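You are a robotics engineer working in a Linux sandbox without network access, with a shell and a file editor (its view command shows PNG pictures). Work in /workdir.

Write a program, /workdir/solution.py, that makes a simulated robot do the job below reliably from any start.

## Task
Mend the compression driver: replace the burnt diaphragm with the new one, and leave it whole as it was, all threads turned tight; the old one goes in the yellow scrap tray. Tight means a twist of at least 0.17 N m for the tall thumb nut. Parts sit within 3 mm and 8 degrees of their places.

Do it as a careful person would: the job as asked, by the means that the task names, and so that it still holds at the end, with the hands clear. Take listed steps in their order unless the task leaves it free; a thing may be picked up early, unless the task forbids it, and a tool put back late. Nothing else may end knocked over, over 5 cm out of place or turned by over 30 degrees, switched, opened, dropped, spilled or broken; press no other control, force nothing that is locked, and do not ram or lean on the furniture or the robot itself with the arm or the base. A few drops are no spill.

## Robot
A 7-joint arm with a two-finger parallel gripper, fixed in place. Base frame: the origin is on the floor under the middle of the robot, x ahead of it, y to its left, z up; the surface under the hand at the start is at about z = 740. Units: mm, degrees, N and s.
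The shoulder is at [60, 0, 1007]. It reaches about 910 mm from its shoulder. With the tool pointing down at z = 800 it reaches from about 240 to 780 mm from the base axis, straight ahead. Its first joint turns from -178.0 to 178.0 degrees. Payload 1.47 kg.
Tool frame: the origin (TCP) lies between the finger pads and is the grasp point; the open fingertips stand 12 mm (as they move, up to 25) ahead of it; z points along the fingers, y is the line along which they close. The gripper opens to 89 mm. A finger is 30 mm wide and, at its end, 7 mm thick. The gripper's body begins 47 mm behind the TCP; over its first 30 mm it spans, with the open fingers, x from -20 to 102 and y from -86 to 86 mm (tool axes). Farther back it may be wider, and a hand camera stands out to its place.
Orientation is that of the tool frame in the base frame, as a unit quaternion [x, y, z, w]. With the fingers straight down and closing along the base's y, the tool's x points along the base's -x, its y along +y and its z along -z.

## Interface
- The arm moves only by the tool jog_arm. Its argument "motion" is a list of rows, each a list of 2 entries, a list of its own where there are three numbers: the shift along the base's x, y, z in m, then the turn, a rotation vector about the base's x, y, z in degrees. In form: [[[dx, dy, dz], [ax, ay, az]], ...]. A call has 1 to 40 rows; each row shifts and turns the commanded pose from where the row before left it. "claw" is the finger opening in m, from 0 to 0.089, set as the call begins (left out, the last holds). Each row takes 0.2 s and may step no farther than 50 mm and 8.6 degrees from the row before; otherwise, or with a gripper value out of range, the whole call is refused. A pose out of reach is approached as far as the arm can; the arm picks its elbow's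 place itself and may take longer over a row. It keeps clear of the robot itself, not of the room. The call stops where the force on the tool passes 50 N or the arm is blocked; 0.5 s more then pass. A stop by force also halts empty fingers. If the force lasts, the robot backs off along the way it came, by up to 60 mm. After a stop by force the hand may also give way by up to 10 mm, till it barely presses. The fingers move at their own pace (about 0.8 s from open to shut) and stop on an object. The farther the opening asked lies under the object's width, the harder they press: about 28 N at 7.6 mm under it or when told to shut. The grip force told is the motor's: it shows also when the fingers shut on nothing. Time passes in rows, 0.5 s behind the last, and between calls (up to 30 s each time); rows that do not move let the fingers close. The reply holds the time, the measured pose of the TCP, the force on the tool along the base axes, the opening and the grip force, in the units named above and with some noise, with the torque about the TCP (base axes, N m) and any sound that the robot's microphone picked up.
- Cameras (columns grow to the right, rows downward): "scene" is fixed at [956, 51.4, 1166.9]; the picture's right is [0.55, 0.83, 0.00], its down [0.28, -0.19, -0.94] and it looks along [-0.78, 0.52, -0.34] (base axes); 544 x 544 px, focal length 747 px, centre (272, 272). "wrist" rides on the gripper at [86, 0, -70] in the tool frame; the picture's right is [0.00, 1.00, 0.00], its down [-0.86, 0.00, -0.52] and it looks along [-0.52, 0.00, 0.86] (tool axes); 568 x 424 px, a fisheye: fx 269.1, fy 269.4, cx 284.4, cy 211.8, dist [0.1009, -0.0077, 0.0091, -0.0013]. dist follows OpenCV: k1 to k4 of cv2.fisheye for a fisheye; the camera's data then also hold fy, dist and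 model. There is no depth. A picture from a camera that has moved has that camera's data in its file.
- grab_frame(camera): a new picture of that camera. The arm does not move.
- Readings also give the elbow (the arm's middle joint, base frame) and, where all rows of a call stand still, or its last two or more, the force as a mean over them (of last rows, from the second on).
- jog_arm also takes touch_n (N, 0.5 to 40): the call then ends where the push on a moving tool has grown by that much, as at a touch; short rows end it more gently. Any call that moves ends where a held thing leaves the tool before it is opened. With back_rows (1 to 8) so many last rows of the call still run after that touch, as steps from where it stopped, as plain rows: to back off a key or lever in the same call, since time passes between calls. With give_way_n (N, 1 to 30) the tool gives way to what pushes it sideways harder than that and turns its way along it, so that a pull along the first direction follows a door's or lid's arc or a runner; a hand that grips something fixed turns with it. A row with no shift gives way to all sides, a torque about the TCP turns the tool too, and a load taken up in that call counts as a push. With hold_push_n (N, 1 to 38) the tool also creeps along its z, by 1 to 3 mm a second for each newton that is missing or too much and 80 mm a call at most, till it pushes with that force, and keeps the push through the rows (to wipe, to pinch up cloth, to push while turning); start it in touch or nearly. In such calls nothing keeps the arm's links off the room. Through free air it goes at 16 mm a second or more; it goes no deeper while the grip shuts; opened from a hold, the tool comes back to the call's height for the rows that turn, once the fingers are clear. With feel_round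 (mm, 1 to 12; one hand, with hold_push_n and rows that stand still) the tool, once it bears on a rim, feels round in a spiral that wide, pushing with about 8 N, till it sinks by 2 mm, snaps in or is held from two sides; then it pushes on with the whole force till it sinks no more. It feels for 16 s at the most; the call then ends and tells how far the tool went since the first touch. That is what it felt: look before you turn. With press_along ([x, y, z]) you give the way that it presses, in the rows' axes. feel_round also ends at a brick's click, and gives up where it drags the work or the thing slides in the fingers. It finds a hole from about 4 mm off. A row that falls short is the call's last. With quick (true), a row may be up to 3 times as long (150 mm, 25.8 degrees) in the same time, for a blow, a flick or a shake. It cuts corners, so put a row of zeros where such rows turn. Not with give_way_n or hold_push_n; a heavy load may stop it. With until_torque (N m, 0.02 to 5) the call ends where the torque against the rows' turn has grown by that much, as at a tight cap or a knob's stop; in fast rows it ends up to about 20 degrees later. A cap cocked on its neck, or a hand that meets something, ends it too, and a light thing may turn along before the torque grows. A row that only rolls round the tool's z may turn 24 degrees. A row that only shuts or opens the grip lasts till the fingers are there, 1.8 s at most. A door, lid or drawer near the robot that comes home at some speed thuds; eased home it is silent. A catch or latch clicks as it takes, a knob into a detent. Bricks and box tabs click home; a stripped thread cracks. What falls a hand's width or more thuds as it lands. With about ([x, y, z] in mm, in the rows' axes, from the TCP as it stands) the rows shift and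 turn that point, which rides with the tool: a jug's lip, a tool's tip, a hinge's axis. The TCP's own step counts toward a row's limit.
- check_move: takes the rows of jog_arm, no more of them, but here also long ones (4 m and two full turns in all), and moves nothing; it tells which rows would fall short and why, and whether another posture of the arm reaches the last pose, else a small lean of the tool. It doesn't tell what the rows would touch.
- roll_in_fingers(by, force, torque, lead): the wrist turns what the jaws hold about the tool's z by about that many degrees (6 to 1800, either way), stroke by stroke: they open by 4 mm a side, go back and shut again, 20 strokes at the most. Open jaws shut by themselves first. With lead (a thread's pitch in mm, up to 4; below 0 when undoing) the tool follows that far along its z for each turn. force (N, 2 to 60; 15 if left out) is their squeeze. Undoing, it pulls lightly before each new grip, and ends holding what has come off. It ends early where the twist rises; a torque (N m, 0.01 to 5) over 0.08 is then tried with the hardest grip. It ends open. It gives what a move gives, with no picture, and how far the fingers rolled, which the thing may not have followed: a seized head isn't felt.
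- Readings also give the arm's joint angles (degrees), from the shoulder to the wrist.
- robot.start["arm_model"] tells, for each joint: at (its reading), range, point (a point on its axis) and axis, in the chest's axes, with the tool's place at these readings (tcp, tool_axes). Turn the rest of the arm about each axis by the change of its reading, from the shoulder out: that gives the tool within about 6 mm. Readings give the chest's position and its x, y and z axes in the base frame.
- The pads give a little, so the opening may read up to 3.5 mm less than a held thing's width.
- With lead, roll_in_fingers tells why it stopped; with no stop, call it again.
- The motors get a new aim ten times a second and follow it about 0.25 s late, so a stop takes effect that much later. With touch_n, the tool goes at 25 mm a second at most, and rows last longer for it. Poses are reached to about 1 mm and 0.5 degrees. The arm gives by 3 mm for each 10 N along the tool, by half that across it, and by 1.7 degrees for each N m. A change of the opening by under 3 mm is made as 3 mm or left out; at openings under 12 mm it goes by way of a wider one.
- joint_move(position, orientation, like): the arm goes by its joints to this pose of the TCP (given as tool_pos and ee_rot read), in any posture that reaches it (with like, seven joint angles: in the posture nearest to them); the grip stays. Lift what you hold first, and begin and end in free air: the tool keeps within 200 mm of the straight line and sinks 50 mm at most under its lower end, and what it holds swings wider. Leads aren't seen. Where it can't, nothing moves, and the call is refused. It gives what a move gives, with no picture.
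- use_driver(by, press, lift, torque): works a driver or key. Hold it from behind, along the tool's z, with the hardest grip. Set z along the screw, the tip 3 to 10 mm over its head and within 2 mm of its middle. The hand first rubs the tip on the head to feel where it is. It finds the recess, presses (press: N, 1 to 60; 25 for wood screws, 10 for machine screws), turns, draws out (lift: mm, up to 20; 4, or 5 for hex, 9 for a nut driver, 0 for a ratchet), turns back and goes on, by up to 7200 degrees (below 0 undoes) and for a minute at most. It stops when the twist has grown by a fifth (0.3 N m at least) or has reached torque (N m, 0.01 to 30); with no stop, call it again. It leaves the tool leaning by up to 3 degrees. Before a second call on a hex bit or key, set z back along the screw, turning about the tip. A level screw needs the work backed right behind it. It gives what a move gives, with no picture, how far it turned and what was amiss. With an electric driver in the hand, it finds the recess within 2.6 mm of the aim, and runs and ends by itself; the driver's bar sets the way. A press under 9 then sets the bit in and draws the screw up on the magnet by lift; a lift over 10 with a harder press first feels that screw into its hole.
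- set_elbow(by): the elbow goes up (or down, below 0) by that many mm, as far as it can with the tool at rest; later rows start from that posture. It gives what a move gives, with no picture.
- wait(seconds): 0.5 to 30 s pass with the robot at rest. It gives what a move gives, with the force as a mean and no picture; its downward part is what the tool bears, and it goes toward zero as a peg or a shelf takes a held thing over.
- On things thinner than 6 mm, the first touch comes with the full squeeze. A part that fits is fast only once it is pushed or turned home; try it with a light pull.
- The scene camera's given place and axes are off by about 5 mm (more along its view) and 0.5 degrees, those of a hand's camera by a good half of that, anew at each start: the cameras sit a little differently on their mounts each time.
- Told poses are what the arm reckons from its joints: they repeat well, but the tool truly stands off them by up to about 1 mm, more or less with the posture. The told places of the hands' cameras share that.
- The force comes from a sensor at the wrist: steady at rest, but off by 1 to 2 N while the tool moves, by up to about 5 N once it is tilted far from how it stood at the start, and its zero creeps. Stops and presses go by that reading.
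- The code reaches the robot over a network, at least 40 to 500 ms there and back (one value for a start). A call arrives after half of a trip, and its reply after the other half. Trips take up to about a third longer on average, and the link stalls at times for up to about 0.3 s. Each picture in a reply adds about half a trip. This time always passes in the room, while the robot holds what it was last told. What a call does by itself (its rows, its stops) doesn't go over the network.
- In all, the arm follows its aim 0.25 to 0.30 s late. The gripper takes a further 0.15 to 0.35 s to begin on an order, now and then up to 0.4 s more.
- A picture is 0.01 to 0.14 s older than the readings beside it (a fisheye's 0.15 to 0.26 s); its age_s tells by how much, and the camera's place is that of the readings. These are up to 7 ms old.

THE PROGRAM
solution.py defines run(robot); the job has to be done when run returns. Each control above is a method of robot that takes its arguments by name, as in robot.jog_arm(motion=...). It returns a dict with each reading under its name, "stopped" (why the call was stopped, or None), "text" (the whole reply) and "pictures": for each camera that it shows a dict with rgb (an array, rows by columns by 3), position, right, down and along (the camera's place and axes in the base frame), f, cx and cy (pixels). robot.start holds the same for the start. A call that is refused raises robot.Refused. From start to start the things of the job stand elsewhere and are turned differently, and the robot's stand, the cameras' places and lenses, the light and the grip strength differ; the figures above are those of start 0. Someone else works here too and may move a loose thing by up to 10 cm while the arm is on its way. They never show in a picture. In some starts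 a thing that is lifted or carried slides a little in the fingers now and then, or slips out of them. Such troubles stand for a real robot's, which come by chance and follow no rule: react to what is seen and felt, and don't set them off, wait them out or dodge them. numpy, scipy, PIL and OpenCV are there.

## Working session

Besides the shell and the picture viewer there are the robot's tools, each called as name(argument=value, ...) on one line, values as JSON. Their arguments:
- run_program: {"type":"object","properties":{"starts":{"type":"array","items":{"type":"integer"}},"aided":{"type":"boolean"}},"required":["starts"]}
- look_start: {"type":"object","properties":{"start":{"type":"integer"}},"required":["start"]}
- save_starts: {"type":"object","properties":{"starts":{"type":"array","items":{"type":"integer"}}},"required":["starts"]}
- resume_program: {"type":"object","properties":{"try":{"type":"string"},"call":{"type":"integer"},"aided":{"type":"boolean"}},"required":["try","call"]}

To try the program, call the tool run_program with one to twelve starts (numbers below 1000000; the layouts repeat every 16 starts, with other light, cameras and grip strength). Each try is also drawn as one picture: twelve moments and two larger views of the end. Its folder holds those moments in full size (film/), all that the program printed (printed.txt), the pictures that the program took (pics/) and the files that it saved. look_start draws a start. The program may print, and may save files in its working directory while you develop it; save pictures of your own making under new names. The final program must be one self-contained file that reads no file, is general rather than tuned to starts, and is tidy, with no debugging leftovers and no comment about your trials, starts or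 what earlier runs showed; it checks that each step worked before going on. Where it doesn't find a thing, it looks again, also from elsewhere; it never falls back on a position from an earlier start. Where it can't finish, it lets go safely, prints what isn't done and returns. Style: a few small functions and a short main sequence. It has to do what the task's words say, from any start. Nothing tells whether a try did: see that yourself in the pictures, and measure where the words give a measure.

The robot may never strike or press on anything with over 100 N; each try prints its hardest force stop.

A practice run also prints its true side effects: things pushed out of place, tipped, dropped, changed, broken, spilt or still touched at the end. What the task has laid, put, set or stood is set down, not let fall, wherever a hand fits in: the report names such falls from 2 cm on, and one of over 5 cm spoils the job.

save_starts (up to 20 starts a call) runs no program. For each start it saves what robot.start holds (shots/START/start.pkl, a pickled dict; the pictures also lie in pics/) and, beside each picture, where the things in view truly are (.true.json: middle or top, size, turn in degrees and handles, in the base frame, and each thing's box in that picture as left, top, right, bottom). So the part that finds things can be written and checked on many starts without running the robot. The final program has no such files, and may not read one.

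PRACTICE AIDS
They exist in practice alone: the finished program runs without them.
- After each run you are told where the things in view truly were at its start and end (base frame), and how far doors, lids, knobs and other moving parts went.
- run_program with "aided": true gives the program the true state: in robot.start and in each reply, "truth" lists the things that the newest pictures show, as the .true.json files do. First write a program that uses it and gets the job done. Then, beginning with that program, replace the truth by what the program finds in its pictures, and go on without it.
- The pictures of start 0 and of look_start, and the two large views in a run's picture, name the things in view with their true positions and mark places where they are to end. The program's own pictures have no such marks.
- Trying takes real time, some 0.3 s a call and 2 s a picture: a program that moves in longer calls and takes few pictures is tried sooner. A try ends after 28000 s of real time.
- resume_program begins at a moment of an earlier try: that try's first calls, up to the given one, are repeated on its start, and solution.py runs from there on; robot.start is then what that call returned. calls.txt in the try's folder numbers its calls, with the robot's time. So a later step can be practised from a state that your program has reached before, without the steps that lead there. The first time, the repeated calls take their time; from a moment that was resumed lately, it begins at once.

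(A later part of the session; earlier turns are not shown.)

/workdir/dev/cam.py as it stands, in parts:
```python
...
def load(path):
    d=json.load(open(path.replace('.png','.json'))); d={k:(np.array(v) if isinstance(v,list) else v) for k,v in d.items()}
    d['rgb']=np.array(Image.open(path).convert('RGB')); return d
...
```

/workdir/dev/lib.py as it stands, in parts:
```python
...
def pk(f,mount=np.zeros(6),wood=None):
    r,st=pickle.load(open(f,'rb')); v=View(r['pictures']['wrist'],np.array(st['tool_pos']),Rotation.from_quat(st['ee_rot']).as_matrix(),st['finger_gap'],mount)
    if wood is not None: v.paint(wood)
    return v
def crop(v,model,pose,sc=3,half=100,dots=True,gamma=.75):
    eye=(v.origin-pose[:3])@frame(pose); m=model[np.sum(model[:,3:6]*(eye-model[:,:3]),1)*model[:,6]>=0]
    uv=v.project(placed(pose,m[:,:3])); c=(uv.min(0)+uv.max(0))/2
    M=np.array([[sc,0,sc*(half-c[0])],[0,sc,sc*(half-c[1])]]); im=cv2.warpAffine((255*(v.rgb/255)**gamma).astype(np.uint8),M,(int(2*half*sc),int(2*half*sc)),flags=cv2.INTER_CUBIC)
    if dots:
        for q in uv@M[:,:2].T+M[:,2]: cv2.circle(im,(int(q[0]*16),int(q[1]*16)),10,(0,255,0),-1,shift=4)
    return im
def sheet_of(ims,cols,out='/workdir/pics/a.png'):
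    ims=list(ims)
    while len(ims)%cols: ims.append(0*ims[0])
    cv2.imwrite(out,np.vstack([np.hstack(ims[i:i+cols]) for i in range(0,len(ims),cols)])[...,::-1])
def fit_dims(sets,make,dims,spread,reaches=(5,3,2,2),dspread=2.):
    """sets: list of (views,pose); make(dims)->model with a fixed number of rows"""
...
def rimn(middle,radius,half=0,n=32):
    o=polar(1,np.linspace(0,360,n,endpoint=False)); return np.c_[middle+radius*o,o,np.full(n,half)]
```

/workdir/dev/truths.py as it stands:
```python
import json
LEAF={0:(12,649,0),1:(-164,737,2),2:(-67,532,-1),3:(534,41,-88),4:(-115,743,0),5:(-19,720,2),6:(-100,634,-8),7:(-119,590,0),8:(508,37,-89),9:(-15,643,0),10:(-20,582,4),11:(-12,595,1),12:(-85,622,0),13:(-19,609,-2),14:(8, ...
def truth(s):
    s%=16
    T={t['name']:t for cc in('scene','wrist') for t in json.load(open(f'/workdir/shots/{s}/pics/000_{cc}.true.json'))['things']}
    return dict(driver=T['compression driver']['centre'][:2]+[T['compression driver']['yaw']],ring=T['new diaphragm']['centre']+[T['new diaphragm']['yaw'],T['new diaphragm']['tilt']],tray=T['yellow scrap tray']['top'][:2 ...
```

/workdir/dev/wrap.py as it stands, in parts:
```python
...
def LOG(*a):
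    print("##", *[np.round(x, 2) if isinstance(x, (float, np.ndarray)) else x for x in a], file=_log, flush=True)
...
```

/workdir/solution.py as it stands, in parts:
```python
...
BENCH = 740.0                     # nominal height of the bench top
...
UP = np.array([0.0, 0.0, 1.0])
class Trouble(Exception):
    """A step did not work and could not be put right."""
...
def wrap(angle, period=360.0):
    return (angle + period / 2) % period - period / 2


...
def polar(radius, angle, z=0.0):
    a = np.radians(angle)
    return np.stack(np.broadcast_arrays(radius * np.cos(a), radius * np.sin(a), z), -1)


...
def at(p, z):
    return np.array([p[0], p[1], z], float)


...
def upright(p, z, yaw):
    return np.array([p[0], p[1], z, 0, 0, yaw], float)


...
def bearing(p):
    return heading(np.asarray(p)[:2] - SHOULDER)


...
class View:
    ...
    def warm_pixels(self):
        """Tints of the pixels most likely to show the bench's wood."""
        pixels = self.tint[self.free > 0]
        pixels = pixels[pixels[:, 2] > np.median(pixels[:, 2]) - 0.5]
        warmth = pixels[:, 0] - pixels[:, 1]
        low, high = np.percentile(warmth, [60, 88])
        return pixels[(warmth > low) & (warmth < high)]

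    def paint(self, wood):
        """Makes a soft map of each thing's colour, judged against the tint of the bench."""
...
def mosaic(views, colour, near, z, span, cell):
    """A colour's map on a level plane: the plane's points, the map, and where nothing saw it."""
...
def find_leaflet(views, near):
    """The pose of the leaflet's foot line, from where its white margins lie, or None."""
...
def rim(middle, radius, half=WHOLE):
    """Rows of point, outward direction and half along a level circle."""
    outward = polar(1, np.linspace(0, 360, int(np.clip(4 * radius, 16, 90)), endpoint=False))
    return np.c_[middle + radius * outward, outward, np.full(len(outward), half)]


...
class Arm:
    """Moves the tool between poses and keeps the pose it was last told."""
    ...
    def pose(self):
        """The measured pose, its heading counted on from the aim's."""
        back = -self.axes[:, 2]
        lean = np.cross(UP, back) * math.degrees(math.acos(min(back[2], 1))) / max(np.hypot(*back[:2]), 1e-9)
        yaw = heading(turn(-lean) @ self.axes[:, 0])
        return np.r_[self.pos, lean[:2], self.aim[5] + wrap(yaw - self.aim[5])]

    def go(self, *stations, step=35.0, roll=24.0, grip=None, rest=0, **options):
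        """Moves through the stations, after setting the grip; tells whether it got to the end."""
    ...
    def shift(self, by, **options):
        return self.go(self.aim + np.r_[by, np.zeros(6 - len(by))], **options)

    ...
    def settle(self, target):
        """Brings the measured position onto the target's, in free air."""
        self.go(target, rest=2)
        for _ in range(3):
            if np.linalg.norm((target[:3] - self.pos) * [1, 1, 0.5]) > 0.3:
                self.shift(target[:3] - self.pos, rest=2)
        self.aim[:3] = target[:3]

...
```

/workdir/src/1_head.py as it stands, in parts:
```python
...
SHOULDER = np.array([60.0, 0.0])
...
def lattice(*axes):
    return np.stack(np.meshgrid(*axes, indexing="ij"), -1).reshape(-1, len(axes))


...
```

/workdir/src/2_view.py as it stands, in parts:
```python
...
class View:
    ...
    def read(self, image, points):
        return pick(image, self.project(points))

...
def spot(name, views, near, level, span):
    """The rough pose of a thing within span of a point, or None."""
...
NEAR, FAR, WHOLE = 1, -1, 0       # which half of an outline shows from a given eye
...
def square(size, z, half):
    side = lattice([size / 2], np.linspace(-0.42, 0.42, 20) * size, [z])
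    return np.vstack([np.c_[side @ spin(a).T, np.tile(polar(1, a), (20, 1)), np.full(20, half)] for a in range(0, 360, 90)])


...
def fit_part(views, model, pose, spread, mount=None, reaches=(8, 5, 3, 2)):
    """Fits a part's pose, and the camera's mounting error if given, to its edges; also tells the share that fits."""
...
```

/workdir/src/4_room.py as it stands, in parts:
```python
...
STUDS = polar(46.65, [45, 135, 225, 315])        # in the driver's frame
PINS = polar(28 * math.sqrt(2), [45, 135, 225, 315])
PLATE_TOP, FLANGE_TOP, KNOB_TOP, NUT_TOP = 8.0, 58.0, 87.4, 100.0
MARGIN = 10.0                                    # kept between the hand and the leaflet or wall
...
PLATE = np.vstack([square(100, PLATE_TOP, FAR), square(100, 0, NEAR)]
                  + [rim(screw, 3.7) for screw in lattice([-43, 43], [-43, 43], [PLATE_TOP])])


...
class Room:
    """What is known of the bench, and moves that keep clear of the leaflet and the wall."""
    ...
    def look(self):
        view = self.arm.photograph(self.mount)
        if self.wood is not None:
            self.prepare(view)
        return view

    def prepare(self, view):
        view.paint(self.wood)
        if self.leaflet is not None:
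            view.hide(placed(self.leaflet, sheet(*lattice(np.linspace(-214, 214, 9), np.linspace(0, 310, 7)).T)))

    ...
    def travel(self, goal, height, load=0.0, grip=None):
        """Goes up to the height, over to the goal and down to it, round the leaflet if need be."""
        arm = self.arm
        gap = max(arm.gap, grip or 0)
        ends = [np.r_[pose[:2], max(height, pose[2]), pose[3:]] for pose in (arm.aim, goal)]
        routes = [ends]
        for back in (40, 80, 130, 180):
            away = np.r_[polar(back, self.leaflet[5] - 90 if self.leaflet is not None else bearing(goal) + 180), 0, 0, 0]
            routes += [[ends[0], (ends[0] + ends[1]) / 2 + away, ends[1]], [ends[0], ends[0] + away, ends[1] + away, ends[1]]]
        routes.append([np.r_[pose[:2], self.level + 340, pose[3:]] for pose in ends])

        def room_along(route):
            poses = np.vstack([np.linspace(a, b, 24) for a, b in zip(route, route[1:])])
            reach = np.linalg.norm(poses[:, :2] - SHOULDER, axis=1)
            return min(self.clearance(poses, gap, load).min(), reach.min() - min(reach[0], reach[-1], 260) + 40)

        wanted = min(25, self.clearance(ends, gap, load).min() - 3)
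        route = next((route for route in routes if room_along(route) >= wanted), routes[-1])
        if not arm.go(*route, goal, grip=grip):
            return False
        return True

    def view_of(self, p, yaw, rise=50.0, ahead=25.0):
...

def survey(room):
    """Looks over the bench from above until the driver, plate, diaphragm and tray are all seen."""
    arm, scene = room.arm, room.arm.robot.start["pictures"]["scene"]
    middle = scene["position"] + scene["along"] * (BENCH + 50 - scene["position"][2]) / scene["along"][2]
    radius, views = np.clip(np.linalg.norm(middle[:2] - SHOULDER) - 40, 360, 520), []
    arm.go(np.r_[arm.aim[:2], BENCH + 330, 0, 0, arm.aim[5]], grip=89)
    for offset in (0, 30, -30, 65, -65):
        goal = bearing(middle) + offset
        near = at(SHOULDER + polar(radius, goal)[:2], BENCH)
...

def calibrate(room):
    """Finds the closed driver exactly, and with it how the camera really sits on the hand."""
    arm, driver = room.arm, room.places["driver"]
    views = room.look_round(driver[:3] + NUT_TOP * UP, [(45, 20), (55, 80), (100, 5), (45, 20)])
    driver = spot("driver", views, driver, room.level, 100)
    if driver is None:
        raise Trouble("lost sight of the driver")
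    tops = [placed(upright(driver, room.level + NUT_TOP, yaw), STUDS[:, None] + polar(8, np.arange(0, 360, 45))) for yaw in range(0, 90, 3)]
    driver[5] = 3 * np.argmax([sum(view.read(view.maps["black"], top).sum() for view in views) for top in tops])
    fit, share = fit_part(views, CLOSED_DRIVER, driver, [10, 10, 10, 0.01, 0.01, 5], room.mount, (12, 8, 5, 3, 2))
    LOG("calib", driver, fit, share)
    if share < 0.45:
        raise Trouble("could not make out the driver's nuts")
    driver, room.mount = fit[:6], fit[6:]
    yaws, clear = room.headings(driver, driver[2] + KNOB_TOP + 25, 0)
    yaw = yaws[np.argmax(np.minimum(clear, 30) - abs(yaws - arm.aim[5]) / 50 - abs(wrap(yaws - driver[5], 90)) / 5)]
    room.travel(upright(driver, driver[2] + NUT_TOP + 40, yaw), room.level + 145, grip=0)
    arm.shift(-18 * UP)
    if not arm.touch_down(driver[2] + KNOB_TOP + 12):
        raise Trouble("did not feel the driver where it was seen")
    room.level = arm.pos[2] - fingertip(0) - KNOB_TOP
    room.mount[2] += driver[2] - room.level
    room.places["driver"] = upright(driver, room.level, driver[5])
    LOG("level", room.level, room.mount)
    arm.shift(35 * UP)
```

```bash
cd /workdir && cat runs/010_start35/log.txt | cut -c1-260 | head -60; cat dev/e4.py dev/e5.py; cat start0/pics/000_scene.true.json | head -150
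```

```text
1 1.7 jog_ [0.0, 0.0, -5.3] 0 {'claw': 0.089} -> [186.4, -360.5, 1070.4] 180.0 F [0.0, 0.1, -0.1] M [-0.01, -0.01, 0.0] g 88.9 0.0 j 1.1 109.0  
2 6.1 jog_ [389.9, 420.8, 0.0] 77  -> [565.9, 25.0, 1070.8] -107.5 F [-0.1, 0.0, 0.1] M [0.01, 0.0, 0.0] g 88.9 0.1 j 35.3 113.2 stopped in row 16: the force on the tool passed its limit at 50 N (the ['stops so far: 1, the hardest at 50 N']
3 7.8 jog_ [10.6, 35.4, 0.0] 4  -> [570.8, 39.2, 1073.3] -108.4 F [-5.4, 0.9, 1.8] M [-0.09, -0.51, -0.04] g 88.9 0.2 j 35.2 114.4 stopped in row 2: the force on the tool passed its limit at 50 N (the  ['stops so far: 2, the hardest at 50 N']
4 9.2 jog_ [0.0, 0.0, 0.0] 0  -> [570.3, 38.2, 1073.1] -108.0 F [-6.4, 0.42, 2.29] M [-0.09, -0.7, -0.13] g 88.9 0.0 j 35.3 114.3  ['stops so far: 2, the hardest at 50 N']
5 picture 
6 12.0 jog_ [5.7, 21.2, 0.0] 115  -> [570.2, 32.4, 1074.4] -90.7 F [-0.7, 0.6, 0.3] M [-0.05, -0.09, -0.01] g 88.9 0.1 j 34.7 93.7 stopped in row 5: the force on the tool passed its limit at 50 N (the  ['stops so far: 3, the hardest at 50 N']
7 13.4 jog_ [0.0, 0.0, 0.0] 0  -> [569.9, 31.6, 1074.2] -90.7 F [-1.53, -0.55, -0.18] M [0.05, -0.15, -0.05] g 88.9 0.1 j 34.7 94.0  ['stops so far: 3, the hardest at 50 N']
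8 picture 
9 17.3 jog_ [6.3, 28.0, 0.0] 207  -> [563.0, 19.4, 1065.4] -36.4 F [-1.6, -0.7, -2.8] M [0.1, -0.13, 0.02] g 88.9 0.1 j 33.5 33.2 stopped in row 10: the force on the tool passed its limit at 62 N (the ['stops so far: 4, the hardest at 62 N']
10 18.7 jog_ [0.0, 0.0, 0.0] 0  -> [561.9, 21.5, 1068.5] -34.7 F [-4.94, 0.36, -0.12] M [-0.01, -0.46, -0.27] g 88.9 0.0 j 33.9 32.9  ['stops so far: 4, the hardest at 62 N']
11 picture 
12 29.4 jog_ [-85.9, 291.2, 0.0] -37  -> [477.6, 312.4, 1067.8] -71.7 F [0.0, -0.2, -0.3] M [0.04, -0.02, 0.0] g 88.9 0.0 j 50.0 112.8  ['stops so far: 4, the hardest at 62 N']
13 30.6 jog_ [0.0, 0.0, 0.0] 0  -> [477.1, 312.6, 1068.2] -71.5 F [-0.31, -0.15, -0.19] M [0.03, -0.05, 0.0] g 88.9 0.1 j 50.1 112.5  ['stops so far: 4, the hardest at 62 N']
14 32.1 jog_ [0.0, 0.0, 0.0] 0  -> [477.1, 312.6, 1068.2] -71.5 F [-0.27, -0.16, -0.17] M [0.04, -0.05, 0.0] g 88.9 0.0 j 50.1 112.5  ['stops so far: 4, the hardest at 62 N']
15 picture 
16 35.1 jog_ [0.0, 0.0, 0.0] 110  -> [477.2, 312.3, 1068.3] 38.6 F [0.6, -0.2, -0.2] M [0.03, 0.1, 0.0] g 88.9 0.0 j 58.9 2.5  ['stops so far: 4, the hardest at 62 N']
17 36.8 jog_ [0.0, 0.0, 0.0] 0  -> [477.4, 312.2, 1068.5] 38.4 F [0.68, -0.05, 0.1] M [0.01, 0.11, 0.01] g 88.9 0.0 j 58.8 2.6  ['stops so far: 4, the hardest at 62 N']
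18 picture 
19 39.7 jog_ [0.0, 0.0, 0.0] 110  -> [478.1, 311.5, 1068.3] 148.6 F [0.7, -1.3, -0.6] M [0.12, 0.06, -0.02] g 88.9 0.0 j 72.5 -92.1  ['stops so far: 4, the hardest at 62 N']
20 41.2 jog_ [0.0, 0.0, 0.0] 0  -> [477.4, 312.5, 1068.3] 148.5 F [0.25, -0.09, -0.39] M [0.01, 0.04, -0.01] g 88.9 0.1 j 72.4 -91.9  ['stops so far: 4, the hardest at 62 N']
21 picture 
22 49.3 jog_ [60.4, -516.5, 0.0] -60  -> [568.4, 61.3, 1072.8] 121.1 F [-6.2, -1.1, 2.2] M [0.19, -0.53, 0.16] g 88.9 0.0 j 71.8 -96.4 stopped in row 11: the force on the tool passed its limit at 50 N (the ['stops so far: 5, the hardest at 62 N']
23 51.9 jog_ [-30.9, -267.2, 0.0] -34  -> [537.7, -204.6, 1071.4] 85.9 F [0.8, 0.7, 0.0] M [-0.05, 0.11, 0.0] g 88.9 0.0 j 62.7 -93.8  ['stops so far: 5, the hardest at 62 N']
24 53.4 jog_ [0.0, 0.0, 0.0] 0  -> [537.3, -205.9, 1070.6] 85.9 F [0.53, 0.24, -0.22] M [-0.02, 0.09, -0.01] g 88.9 0.0 j 62.5 -93.8  ['stops so far: 5, the hardest at 62 N']
25 picture 
26 56.1 jog_ [0.0, 0.0, 0.0] -110  -> [537.0, -206.3, 1070.5] -24.3 F [0.2, -0.3, 0.2] M [0.02, 0.04, 0.0] g 88.9 0.0 j 45.6 3.3  ['stops so far: 5, the hardest at 62 N']
27 57.6 jog_ [0.0, 0.0, 0.0] 0  -> [537.2, -206.0, 1070.7] -23.9 F [0.18, -0.01, -0.05] M [0.02, 0.03, -0.01] g 88.9 0.1 j 45.7 3.0  ['stops so far: 5, the hardest at 62 N']
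28 picture 
29 60.5 jog_ [0.0, 0.0, 0.0] -110  -> [537.7, -205.7, 1070.8] -134.0 F [-0.4, -0.2, -0.4] M [0.04, -0.07, 0.01] g 88.9 0.1 j 35.9 113.2  ['stops so far: 5, the hardest at 62 N']
30 62.0 jog_ [0.0, 0.0, 0.0] 0  -> [537.8, -205.7, 1070.8] -134.0 F [-0.39, -0.19, -0.27] M [0.04, -0.07, 0.01] g 88.9 0.1 j 35.9 113.2  ['stops so far: 5, the hardest at 62 N']
31 picture 
## {'driver': array([ 323.5 , -299.89,  740.  ,    0.  ,    0.  ,    0.  ]), 'plate': array([330.48,  74.44, 740.  ,   0.  ,   0.  ,   0.  ]), 'diaphragm': array([378.48,  14.44, 740.  ,   0.  ,   0.  ,   0.  ]), 'tray': array([ 511.5 , -263.89,  740.  ,    0.
32 70.7 jog_ [-194.4, -90.1, -185.0] -35 {'claw': 0.07} -> [342.4, -295.5, 884.7] -169.4 F [-0.3, 0.1, -0.8] M [-0.03, -0.03, -0.01] g 70.0 0.2 j 28.1 122.0  ['stops so far: 5, the hardest at 62 N']
33 72.2 jog_ [0.0, 0.0, 0.0] 0  -> [343.1, -295.3, 885.2] -169.4 F [-0.39, 0.06, -0.29] M [-0.02, -0.07, 0.0] g 70.0 0.1 j 28.2 122.1  ['stops so far: 5, the hardest at 62 N']
34 picture 
35 76.4 jog_ [-21.4, 76.1, 10.0] 80  -> [322.6, -220.4, 896.0] -89.4 F [-0.2, -0.5, 0.0] M [0.05, -0.06, 0.0] g 70.0 0.0 j 12.1 36.4  ['stops so far: 5, the hardest at 62 N']
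36 77.8 jog_ [0.0, 0.0, 0.0] 0  -> [322.6, -220.3, 895.7] -89.5 F [-0.52, -0.22, -0.12] M [0.05, -0.08, 0.0] g 70.0 0.1 j 12.1 36.4  ['stops so far: 5, the hardest at 62 N']
37 picture 
38 81.9 jog_ [-3.1, -79.2, 45.0] 80  -> [318.9, -298.7, 940.8] -9.3 F [0.3, -0.2, 0.0] M [0.04, 0.04, -0.01] g 70.0 0.1 j -3.8 -44.2  ['stops so far: 5, the hardest at 62 N']
39 83.4 jog_ [0.0, 0.0, 0.0] 0  -> [318.8, -298.5, 940.8] -9.3 F [0.25, -0.21, 0.15] M [0.04, 0.04, 0.0] g 70.0 0.0 j -3.7 -44.0  ['stops so far: 5, the hardest at 62 N']
40 picture 
41 87.6 jog_ [-1.5, -19.7, -55.0] 80  -> [318.3, -318.6, 884.9] 70.7 F [0.6, 0.1, 0.1] M [-0.01, 0.09, 0.0] g 70.0 0.0 j -5.9 -116.4  ['stops so far: 5, the hardest at 62 N']
42 89.0 jog_ [0.0, 0.0, 0.0] 0  -> [318.3, -318.7, 885.4] 70.6 F [0.57, 0.08, 0.11] M [0.0, 0.09, 0.0] g 70.0 0.0 j -5.9 -116.3  ['stops so far: 5, the hardest at 62 N']
43 picture 
## calib [ 315.5  -311.89  740.      0.      0.     12.  ] [ 314.99 -310.67  741.59   -0.      0.      8.17   -0.41   -0.03    0.      0.15   -0.04    0.2 ] 0.8
44 94.1 jog_ [-2.1, 8.2, -3.4] 26 {'claw': 0.0} -> [315.8, -310.7, 882.1] 96.4 F [0.4, -0.2, -0.1] M [0.03, 0.06, -0.01] g 0.0 22.3 j -6.1 -138.7  ['stops so far: 5, the hardest at 62 N']
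45 95.3 jog_ [0.0, 0.0, -18.0] 0  -> [316.0, -310.7, 863.8] 96.3 F [0.4, 0.0, 0.0] M [0.0, 0.05, 0.0] g 0.0 22.8 j -6.2 -138.4  ['stops so far: 5, the hardest at 62 N']
46 98.0 jog_ [0.0, 0.0, -22.6] 0 {'touch_n': 3.0} -> [316.3, -311.0, 852.5] 96.3 F [0.1, 0.3, 0.2] M [0.01, 0.05, 0.0] g 0.0 22.2 j -6.4 -138.2 stopped in row 8: the force on the tool changed by as much as was aske ['stops so far: 5, the hardest at 62 N']
## level 740.8 [-0.41 -0.03  0.79  0.15 -0.04  0.2 ]
47 99.4 jog_ [0.0, 0.0, 35.0] 0  -> [315.7, -310.4, 887.7] 96.4 F [0.5, 0.0, -0.2] M [0.0, 0.08, -0.02] g 0.0 22.2 j -6.4 -138.7  ['stops so far: 5, the hardest at 62 N']
48 104.7 jog_ [36.8, 364.0, -79.5] 38 {'claw': 0.07} -> [352.0, 54.0, 807.7] 134.7 F [0.0, 0.1, -0.3] M [-0.01, 0.0, -0.01] g 69.5 0.1 j 25.4 -122.9  ['stops so far: 5, the hardest at 62 N']
49 106.1 jog_ [0.0, 0.0, 0.0] 0  -> [352.0, 53.6, 808.0] 134.7 F [-0.06, -0.01, -0.24] M [-0.02, 0.0, 0.0] g 69.5 0.1 j 25.3 -123.0  ['stops so far: 5, the hardest at 62 N']
50 picture 
51 112.1 jog_ [-69.6, 7.8, 10.0] -120  -> [283.2, 61.5, 817.0] 14.5 F [0.2, 0.0, 0.2] M [0.01, 0.05, 0.0] g 69.5 0.0 j 41.0 -34.3  ['stops so far: 5, the hardest at 62 N']
52 113.6 jog_ [0.0, 0.0, 0.0] 0  -> [283.5, 61.5, 817.4] 14.6 F [0.13, -0.01, 0.29] M [0.01, 0.03, -0.01] g 69.5 0.1 j 40.9 -34.4  ['stops so far: 5, the hardest at 62 N']
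53 picture 
54 119.6 jog_ [55.8, 42.3, -10.0] -120  -> [339.1, 103.5, 808.0] -105.3 F [-0.7, -0.3, -0.2] M [0.07, -0.11, 0.0] g 69.5 0.1 j 70.2 88.9  ['stops so far: 5, the hardest at 62 N']
55 121.1 jog_ [0.0, 0.0, 0.0] 0  -> [339.2, 103.0, 808.1] -105.3 F [-0.49, -0.29, -0.37] M [0.05, -0.09, 0.01] g 69.5 0.1 j 70.2 88.7  ['stops so far: 5, the hardest at 62 N']
56 picture 
## plate [331.48  76.44 740.8    0.     0.     0.  ] [331.96  75.15 741.32  -0.    -0.    -0.03] 0.71
def show(r,tag=""):
    R=Rot.from_quat(r["ee_rot"]).as_matrix()
    print(tag, r["time_s"], r["tool_pos"], "yaw %.1f tilt %s"%(math.degrees(math.atan2(R[1,0],R[0,0])), np.round(np.degrees(R[:2,2]),2)), "F",r["ft_force"], r.get("mean force",""), "M",r["moment"], r["finger_gap"], r["finger_force"], r["joint angles"], (r["stopped"] or "")[:60], [l for l in r["text"].split("\n") if "sound" in l or "hear" in l])
Z=[[0,0,0],[0,0,0]]
def run(robot):
    a = Arm(robot)
    def jog(rows,tag="",**kw):
        r=a.take(robot.jog_arm(motion=rows,**kw)); show(r,tag); return r
    cmd=a.p.copy(); R0=a.R.copy()
    def to(p,n,tag):
        nonlocal cmd
        d=(np.array(p,float)-cmd)/n/1000; cmd=np.array(p,float)
        jog([[list(d),[0,0,0]]]*n,tag+str(p))
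    to([329,472,900],6,"go")
    show(a.take(robot.wait(seconds=0.5)),"w")
    show(a.take(robot.wait(seconds=0.5)),"w")
    to([329.5,472,900],1,"go"); to([330,472,900],1,"go"); to([330,472.3,900],1,"go"); to([329,472,900],1,"go")
    to([229,372,900],4,"go"); show(a.take(robot.wait(seconds=0.5)),"w")
    to([329,472,900],4,"go"); show(a.take(robot.wait(seconds=0.5)),"w")
    jog([[[0,0,0],[0,0,-24]]]*10,"roll",claw=0.035); show(a.take(robot.wait(seconds=0.5)),"w")
    to([329,472,852],3,"go"); show(a.take(robot.wait(seconds=0.5)),"w")
    for i in range(3):
        jog([Z]*3,"grip",claw=0.017)
        for k in range(2 if i==0 else 1):
            jog([[[0,0,0],[0,0,24]]]*(5 if i==0 else 10),"turn")
        to([329,472,852+0.53*(i+1)],1,"up")
        jog([Z]+[[[0,0,0],[0,0,-24]]]*10,"back",claw=0.033)
    rr=a.snap("c0"); print([(t["centre"],t["yaw"],t["foot_top_z"],t["tilt"]) for t in truth(rr,"tall thumb nut")+truth(rr,"compression driver")])
def run(robot):
    a = Arm(robot)
    sc = robot.start["pictures"]["scene"]
    g = sc["position"] + sc["along"] * (790 - sc["position"][2]) / sc["along"][2]
    sh = np.array([60., 0])
    az0 = math.atan2(a.p[1], a.p[0]-60); r0 = np.hypot(a.p[1], a.p[0]-60)
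    az = math.atan2(g[1], g[0]-60); r = np.clip(np.hypot(g[1], g[0]-60)-40, 360, 520)
    j1, j7 = a.r["joint angles"][0], a.r["joint angles"][6]
    side = 1 if j7 < 0 else -1
    yaw0 = math.degrees(math.atan2(a.R[1,0], a.R[0,0]))
    rel0 = (yaw0 - math.degrees(az0) + 180) % 360 - 180
    a.move([a.p[0], a.p[1], 1070])
    rows=[]; n=14; P=a.p.copy(); Y=yaw0
    for k in range(1,n+1):
        t=k/n; A=az0+(az-az0)*t; rr=r0+(r-r0)*t
        Q=np.array([60+rr*math.cos(A), rr*math.sin(A), 1070]); y=yaw0+math.degrees(A-az0)+(side*110-rel0)*t
        m=int(math.ceil(max(np.linalg.norm(Q-P)/45,abs(y-Y)/8,1)))
        rows+=[[list((Q-P)/m/1000),[0,0,(y-Y)/m]]]*m; P,Y=Q,y
    for i in range(0,len(rows),40): a.take(robot.jog_arm(motion=rows[i:i+40]))
    a.take(robot.wait(seconds=0.5)); print(a.r["text"]); robot.grab_frame(camera="wrist")
    for k in range(2):
        a.take(robot.jog_arm(motion=[[[0,0,0],[0,0,-side*22]]]*5+[[[0,0,0],[0,0,0]]]*3)); print(a.r["text"]); robot.grab_frame(camera="wrist")cat: start0/pics/000_scene.true.json: No such file or directory
```

View /workdir/start0/pics/000_scene.png

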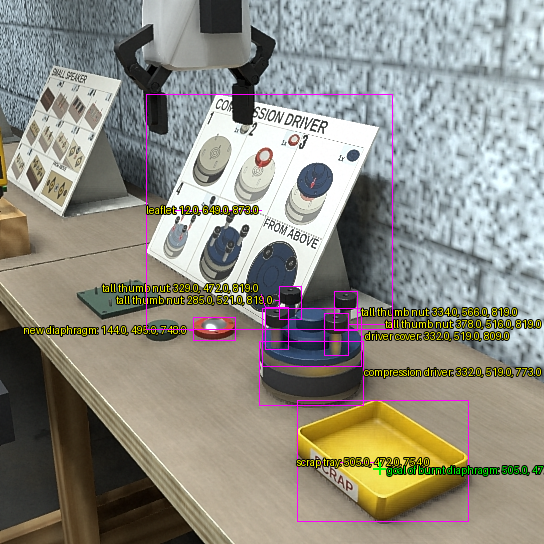

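```bash
cd /workdir && ls runs/010_start35 runs/010_start35/film; python3 - <<'E'
import sys; sys.path.insert(0,'dev')
exec(open('dev/lib.py').read())
for s in range(16):
    st=pickle.load(open(f'shots/{s}/start.pkl','rb')); sc=st['pictures']['scene']
    m=sc['position']+sc['along']*(790-sc['position'][2])/sc['along'][2]
    t=truth(s)
    print(s,'tool',np.array(st['tool_pos']),'cam',np.array(sc['position']).round(),'mid',m.round(),'r %.0f'%np.linalg.norm(m[:2]-SHOULDER),'drv',t['driver'],'ring',t['ring'],'tray',t['tray'],'leaf',t['leaf'])
E
```

```text
runs/010_start35:
calls.txt
film
film.png
log.txt
pics
printed.txt
room.pkl
solution.py
v005.pkl
v008.pkl
v011.pkl
v015.pkl
v018.pkl
v021.pkl
v025.pkl
v028.pkl
v031.pkl
v034.pkl
v037.pkl
v040.pkl
v043.pkl
v050.pkl
v053.pkl
v056.pkl
v059.pkl
v062.pkl
v065.pkl

runs/010_start35/film:
00_0s.png
01_12s.png
02_29s.png
03_41s.png
04_56s.png
05_71s.png
06_82s.png
07_94s.png
08_105s.png
09_120s.png
10_134s.png
11_145s.png
0 tool [ 281.2  413.2 1051.7] cam [ 956.   51. 1167.] mid [ 91. 623. 790.] r 624 drv [332.0, 519.0, -48.0] ring [144.0, 495.0, 748.0, 69.0, 0] tray [505.0, 472.0, 0.0] leaf (12, 649, 0)
1 tool [-210.6  462.3 1068.3] cam [ 472.  111. 1633.] mid [ 50. 584. 790.] r 584 drv [152.0, 519.0, 53.0] ring [-74.0, 483.0, 748.0, 60.0, 0] tray [355.0, 572.0, 0.0] leaf (-164, 737, 2)
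2 tool [  40.2  385.1 1030.5] cam [1017. -184. 1575.] mid [154. 498. 790.] r 507 drv [298.0, 506.0, -17.0] ring [148.0, 299.0, 748.0, 24.0, 0] tray [455.0, 422.0, 0.0] leaf (-67, 532, -1)
3 tool [ 199.7 -331.6 1075.1] cam [  50.  636. 1204.] mid [ 519. -343.  790.] r 573 drv [315.0, -311.0, -82.0] ring [381.0, 13.0, 754.0, -179.0, 12] tray [511.0, -261.0, 176.0] leaf (534, 41, -88)
4 tool [ 314.7  389.8 1034. ] cam [-377.  269. 1605.] mid [154. 637. 790.] r 644 drv [187.0, 662.0, -7.0] ring [-13.0, 496.0, 754.0, 107.0, 14] tray [405.0, 572.0, 0.0] leaf (-115, 743, 0)
5 tool [ 382.5  372.5 1064.5] cam [-396.  126. 1519.] mid [249. 626. 790.] r 654 drv [213.0, 492.0, -8.0] ring [29.0, 507.0, 755.0, -130.0, 14] tray [340.0, 649.0, 82.0] leaf (-19, 720, 2)
6 tool [ 444.1  296.6 1044.9] cam [-447.   -3. 1478.] mid [198. 582. 790.] r 598 drv [212.0, 504.0, 14.0] ring [70.0, 416.0, 748.0, -147.0, 0] tray [405.0, 522.0, 0.0] leaf (-100, 634, -8)
7 tool [ 338.9  392.8 1075.6] cam [-373.  -42. 1482.] mid [199. 544. 790.] r 561 drv [220.0, 564.0, -18.0] ring [-55.0, 374.0, 753.0, 0.0, 10] tray [405.0, 472.0, 0.0] leaf (-119, 590, 0)
8 tool [  63.7 -456.3 1045.3] cam [  26.  523. 1434.] mid [ 482. -212.  790.] r 473 drv [330.0, -279.0, -80.0] ring [347.0, -19.0, 754.0, 133.0, 13] tray [372.0, -455.0, -90.0] leaf (508, 37, -89)
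9 tool [ 373.1  119.8 1095.7] cam [ 941.  -71. 1845.] mid [165. 508. 790.] r 519 drv [316.0, 471.0, -30.0] ring [49.0, 494.0, 752.0, -133.0, 9] tray [505.0, 472.0, 0.0] leaf (-15, 643, 0)
10 tool [ 441.9  219.2 1019.6] cam [ 117.  104. 1730.] mid [201. 533. 790.] r 552 drv [376.0, 569.0, -11.0] ring [174.0, 297.0, 748.0, -142.0, 0] tray [505.0, 422.0, 0.0] leaf (-20, 582, 4)
11 tool [  42.2  356.5 1054.1] cam [ 650.  -95. 1514.] mid [224. 511. 790.] r 537 drv [293.0, 479.0, -20.0] ring [157.0, 416.0, 748.0, -92.0, 0] tray [505.0, 422.0, 0.0] leaf (-12, 595, 1)
12 tool [-125.7  424.6 1010.1] cam [-856. -357. 1907.] mid [203. 624. 790.] r 640 drv [233.0, 604.0, 18.0] ring [124.0, 466.0, 748.0, 180.0, 0] tray [405.0, 472.0, 0.0] leaf (-85, 622, 0)
13 tool [ 368.1  358.4 1081.1] cam [-328.   75. 1562.] mid [198. 453. 790.] r 473 drv [191.0, 402.0, 47.0] ring [314.0, 578.0, 748.0, -3.0, 0] tray [455.0, 472.0, 0.0] leaf (-19, 609, -2)
14 tool [ 379.4  183.4 1002. ] cam [-269. -111. 1468.] mid [266. 510. 790.] r 550 drv [318.0, 463.0, -22.0] ring [58.0, 314.0, 748.0, 34.0, 0] tray [505.0, 422.0, 0.0] leaf (8, 557, 1)
15 tool [ 396.3  239.2 1074.9] cam [-607.  104. 1339.] mid [213. 457. 790.] r 482 drv [221.0, 462.0, 53.0] ring [-36.0, 431.0, 748.0, -22.0, 0] tray [405.0, 422.0, 0.0] leaf (-101, 588, 1)
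```

View /workdir/runs/010_start35/film.png

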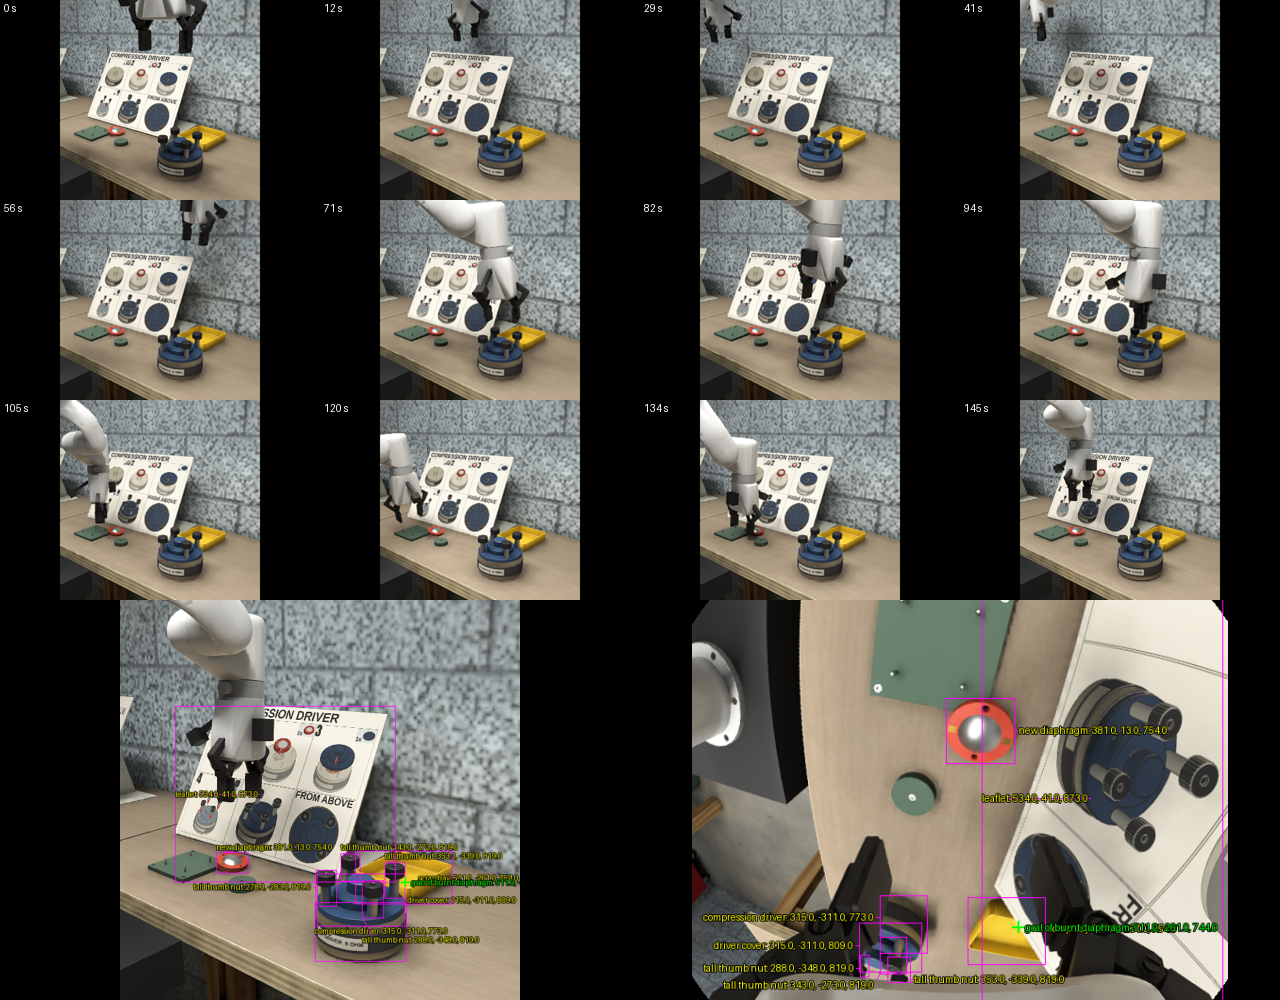

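```bash
cd /workdir && grep -h "## plate\|picture" runs/010_start32/log.txt | tail -9; cat > dev/t4.py <<'E'
exec(open('/workdir/dev/lib.py').read())
import re
sets=[];ims=[]
for s in (32,35,36,44):
    d=f'/workdir/runs/010_start{s}'
    mount,level,places,leaf,wall,wood=pickle.load(open(d+'/room.pkl','rb'))
    fs=sorted(glob.glob(d+'/v*.pkl'))[-6:-3]
    V=[pk(f,mount,wood) for f in fs]
    pl=spot('plate',V,places['plate'],level,30); pl,sh=fit_part(V,PLATE,pl,[5,5,.01,.01,.01,5]); print(pl,sh,wall)
    sets.append((V,pl))
def make(d):
    P=lattice([-d['p'],d['p']],[-d['p'],d['p']],[d['h']])
    return np.vstack([square(100,d['top'],FAR),square(100,0,NEAR)]+[rimn(p,d['r'],FAR,12) for p in P]+[rimn(p,3.7,0,16) for p in lattice([-d['s'],d['s']],[-d['s'],d['s']],[d['top']])])
dims,P=fit_dims(sets,make,dict(p=28,h=20,r=1.7,top=8,s=43),[2,2,.01,.01,.01,2],reaches=(3,2,2))
for (V,_),p in list(zip(sets,P))[:2]:
    ims+=[crop(v,make(dims),p,sc=2.5,half=90,dots=False) for v in V]
sheet_of(ims,3)
E
python3 dev/t4.py
```

```text
20 picture 
23 picture 
30 picture 
33 picture 
36 picture 
## plate [-24.86 431.97 740.2    0.     0.     0.  ] [-24.96 432.33 740.61   0.    -0.    -0.16] 0.86
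39 picture 
42 picture 
45 picture 
[-24.95 432.32 740.2    0.    -0.    -0.17] 0.7708333333333334 (array([0., 1., 0.]), np.float64(748.9658080586137))
[331.91  75.28 740.8    0.     0.     0.  ] 0.633177570093458 (array([1., 0., 0.]), np.float64(645.9884949064113))
[-124.86  531.6   739.8    -0.     -0.     -0.03] 0.672093023255814 (array([0., 1., 0.]), np.float64(840.273102235649))
[-125.31  431.98  740.2    -0.     -0.      0.11] 0.6861826697892272 (array([-0.09,  1.  ,  0.  ]), np.float64(720.5389202360627))
{'p': 27.48, 'h': 20.22, 'r': 1.14, 'top': 8.43, 's': 43.13} mad 0.34
```

View /workdir/pics/a.png

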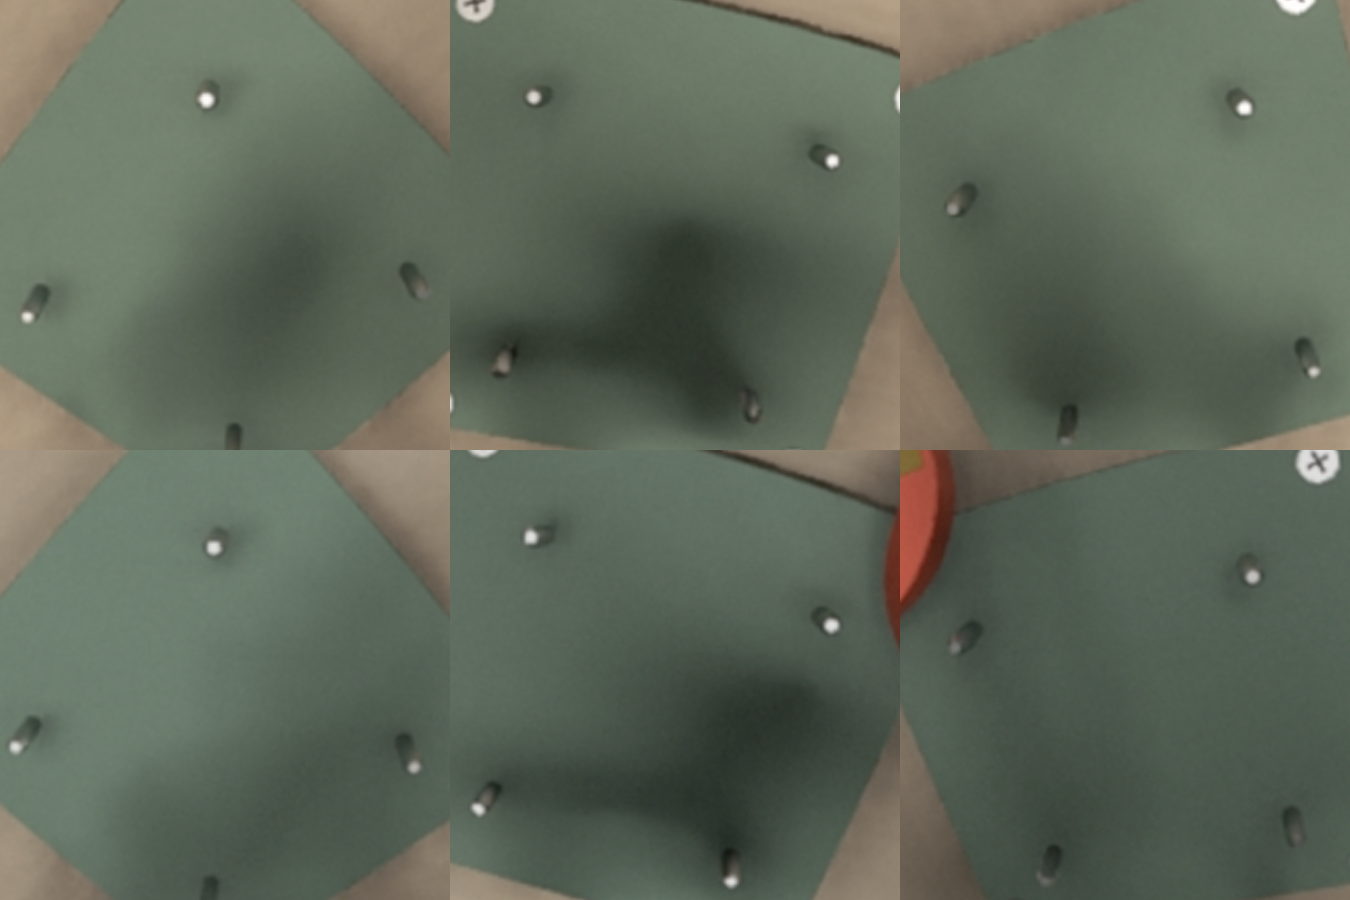

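```bash
cd /workdir && python3 - <<'E'
import re
p='src/4_room.py'; s=open(p).read()
s=s.replace("PINS = polar(28 * math.sqrt(2), [45, 135, 225, 315])","PINS = polar(38.9, [45, 135, 225, 315])          # in the parking plate's frame")
s=s.replace("PLATE_TOP, FLANGE_TOP, KNOB_TOP, NUT_TOP = 8.0, 58.0, 87.4, 100.0","PLATE_TOP, PIN_TOP, FLANGE_TOP, STUD_TOP, KNOB_TOP, NUT_TOP = 8.2, 20.2, 58.0, 66.0, 87.4, 100.0")
s=s.replace("""                  + [rim(screw, 3.7) for screw in lattice([-43, 43], [-43, 43], [PLATE_TOP])])""","""                  + [rim(screw, 3.7) for screw in lattice([-43, 43], [-43, 43], [PLATE_TOP])]
                  + [rim(pin + PIN_TOP * UP, 1.15, FAR) for pin in PINS])""")
s=s.replace("""        if not arm.go(*route, goal, grip=grip):
            return False
        return True
""","""        if not arm.go(*route, goal, grip=grip):
            raise Trouble("the hand met something on its way")
""")
a=s.index("def survey(room):"); b=s.index("def calibrate(room):")
s=s[:a]+'''def overlook(room, direction):
    """Pictures from high up, all round a place near enough to the robot to be clear of any wall."""
    arm, height, radius = room.arm, BENCH + 330, 390
    side = math.copysign(1, arm.aim[5] - bearing(arm.aim))
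    arc = np.linspace([np.linalg.norm(arm.aim[:2] - SHOULDER), bearing(arm.aim), arm.aim[5]], [radius, direction, direction + 135 * side], 5)
    arc[1:, 0] = np.minimum(arc[1:, 0], max(arc[0, 0] - 60, radius))
    if not arm.go(*[upright(SHOULDER + polar(r, a)[:2], height, yaw) for r, a, yaw in arc], step=45):
        raise Trouble("the hand met something on its way")
    views = []
    for yaw in (135, 60, -60, -135):
        arm.go(upright(arm.aim, height, direction + side * yaw))
        views.append(room.look())
    return views


def survey(room):
    """Looks over the bench from above until the driver, plate, diaphragm and tray are all seen."""
    scene, views = room.arm.robot.start["pictures"]["scene"], []
    middle = scene["position"] + scene["along"] * (BENCH + 50 - scene["position"][2]) / scene["along"][2]
    room.arm.go(upright(room.arm.aim, BENCH + 330, room.arm.aim[5]), grip=89)
    for direction in bearing(middle) + np.array([0, 30, -30, 65, -65]):
        views += overlook(room, direction)
        near = at(SHOULDER + polar(500, direction)[:2], BENCH)
        if room.wood is None:
            room.wood = np.median(np.vstack([view.warm_pixels() for view in views]), 0)
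        for view in views:
            view.paint(room.wood)
        room.leaflet = find_leaflet(views[-4:], near) if room.leaflet is None else room.leaflet
        for view in views:
            room.prepare(view)
        for name in ("driver", "plate", "diaphragm", "tray"):
            if room.places.get(name) is None:
                room.places[name] = spot(name, views, near, BENCH, 500)
        if room.leaflet is not None and all(pose is not None for pose in room.places.values()):
            break
    missing = [name for name, pose in room.places.items() if pose is None]
    if missing:
        raise Trouble("did not find the " + " or the ".join(missing))
    room.overview = views
    room.wall = find_wall(room)


def find_wall(room):
    """The direction and distance of the bench's back edge, behind which the wall stands."""
    middle = np.mean([pose[:3] for pose in room.places.values()], 0)
    ground, wood, _ = mosaic(room.overview, "wood", middle, BENCH, 450, 5)
    bench = ground[cv2.erode((wood > 0.5).astype(np.uint8), np.ones((3, 3))) > 0]
    back = room.leaflet[5] + 90 if room.leaflet is not None else bearing(middle)
    plate, _ = fit_part(room.overview, PLATE, room.places["plate"], [10, 10, 0.01, 0.01, 0.01, 8])
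    normal = polar(1, back + wrap(plate[5] - back, 90))
    behind_things = max(pose[:3] @ normal for pose in room.places.values()) + 60
    return normal, max(np.percentile(bench @ normal, 99.5) + 10, behind_things)


'''+s[b:]
s=s.replace("""    arm.shift(-18 * UP)
""","""    arm.settle(upright(driver, driver[2] + NUT_TOP + 22, yaw))
""")
s=s.replace("""    arm.go(upright(arm.aim, height, direction + side * yaw))""","""    arm.go(upright(arm.aim, height, direction + side * yaw))""")
open(p,'w').write(s)
E
cat > dev/e8.py <<'E'

def run(robot):
    arm=Arm(robot); room=Room(arm)
    survey(room); LOG(room.places, room.leaflet, room.wall)
    pickle.dump((room.mount,room.level,room.places,room.leaflet,room.wall,room.wood),open("room.pkl","wb"))
E
cat > dev/build.sh <<'E'
#!/bin/bash
# usage: build.sh main.py  -> dev build
cd /workdir; cat src/[1-8]*.py ${1:-src/9_main.py} dev/wrap.py > solution.py; python3 -m py_compile solution.py && wc -l solution.py
E
chmod +x dev/build.sh; dev/build.sh dev/e8.py; grep -n "arm.go(upright(arm.aim" src/4_room.py
```

```text
595 solution.py
113:        arm.go(upright(arm.aim, height, direction + side * yaw))
```

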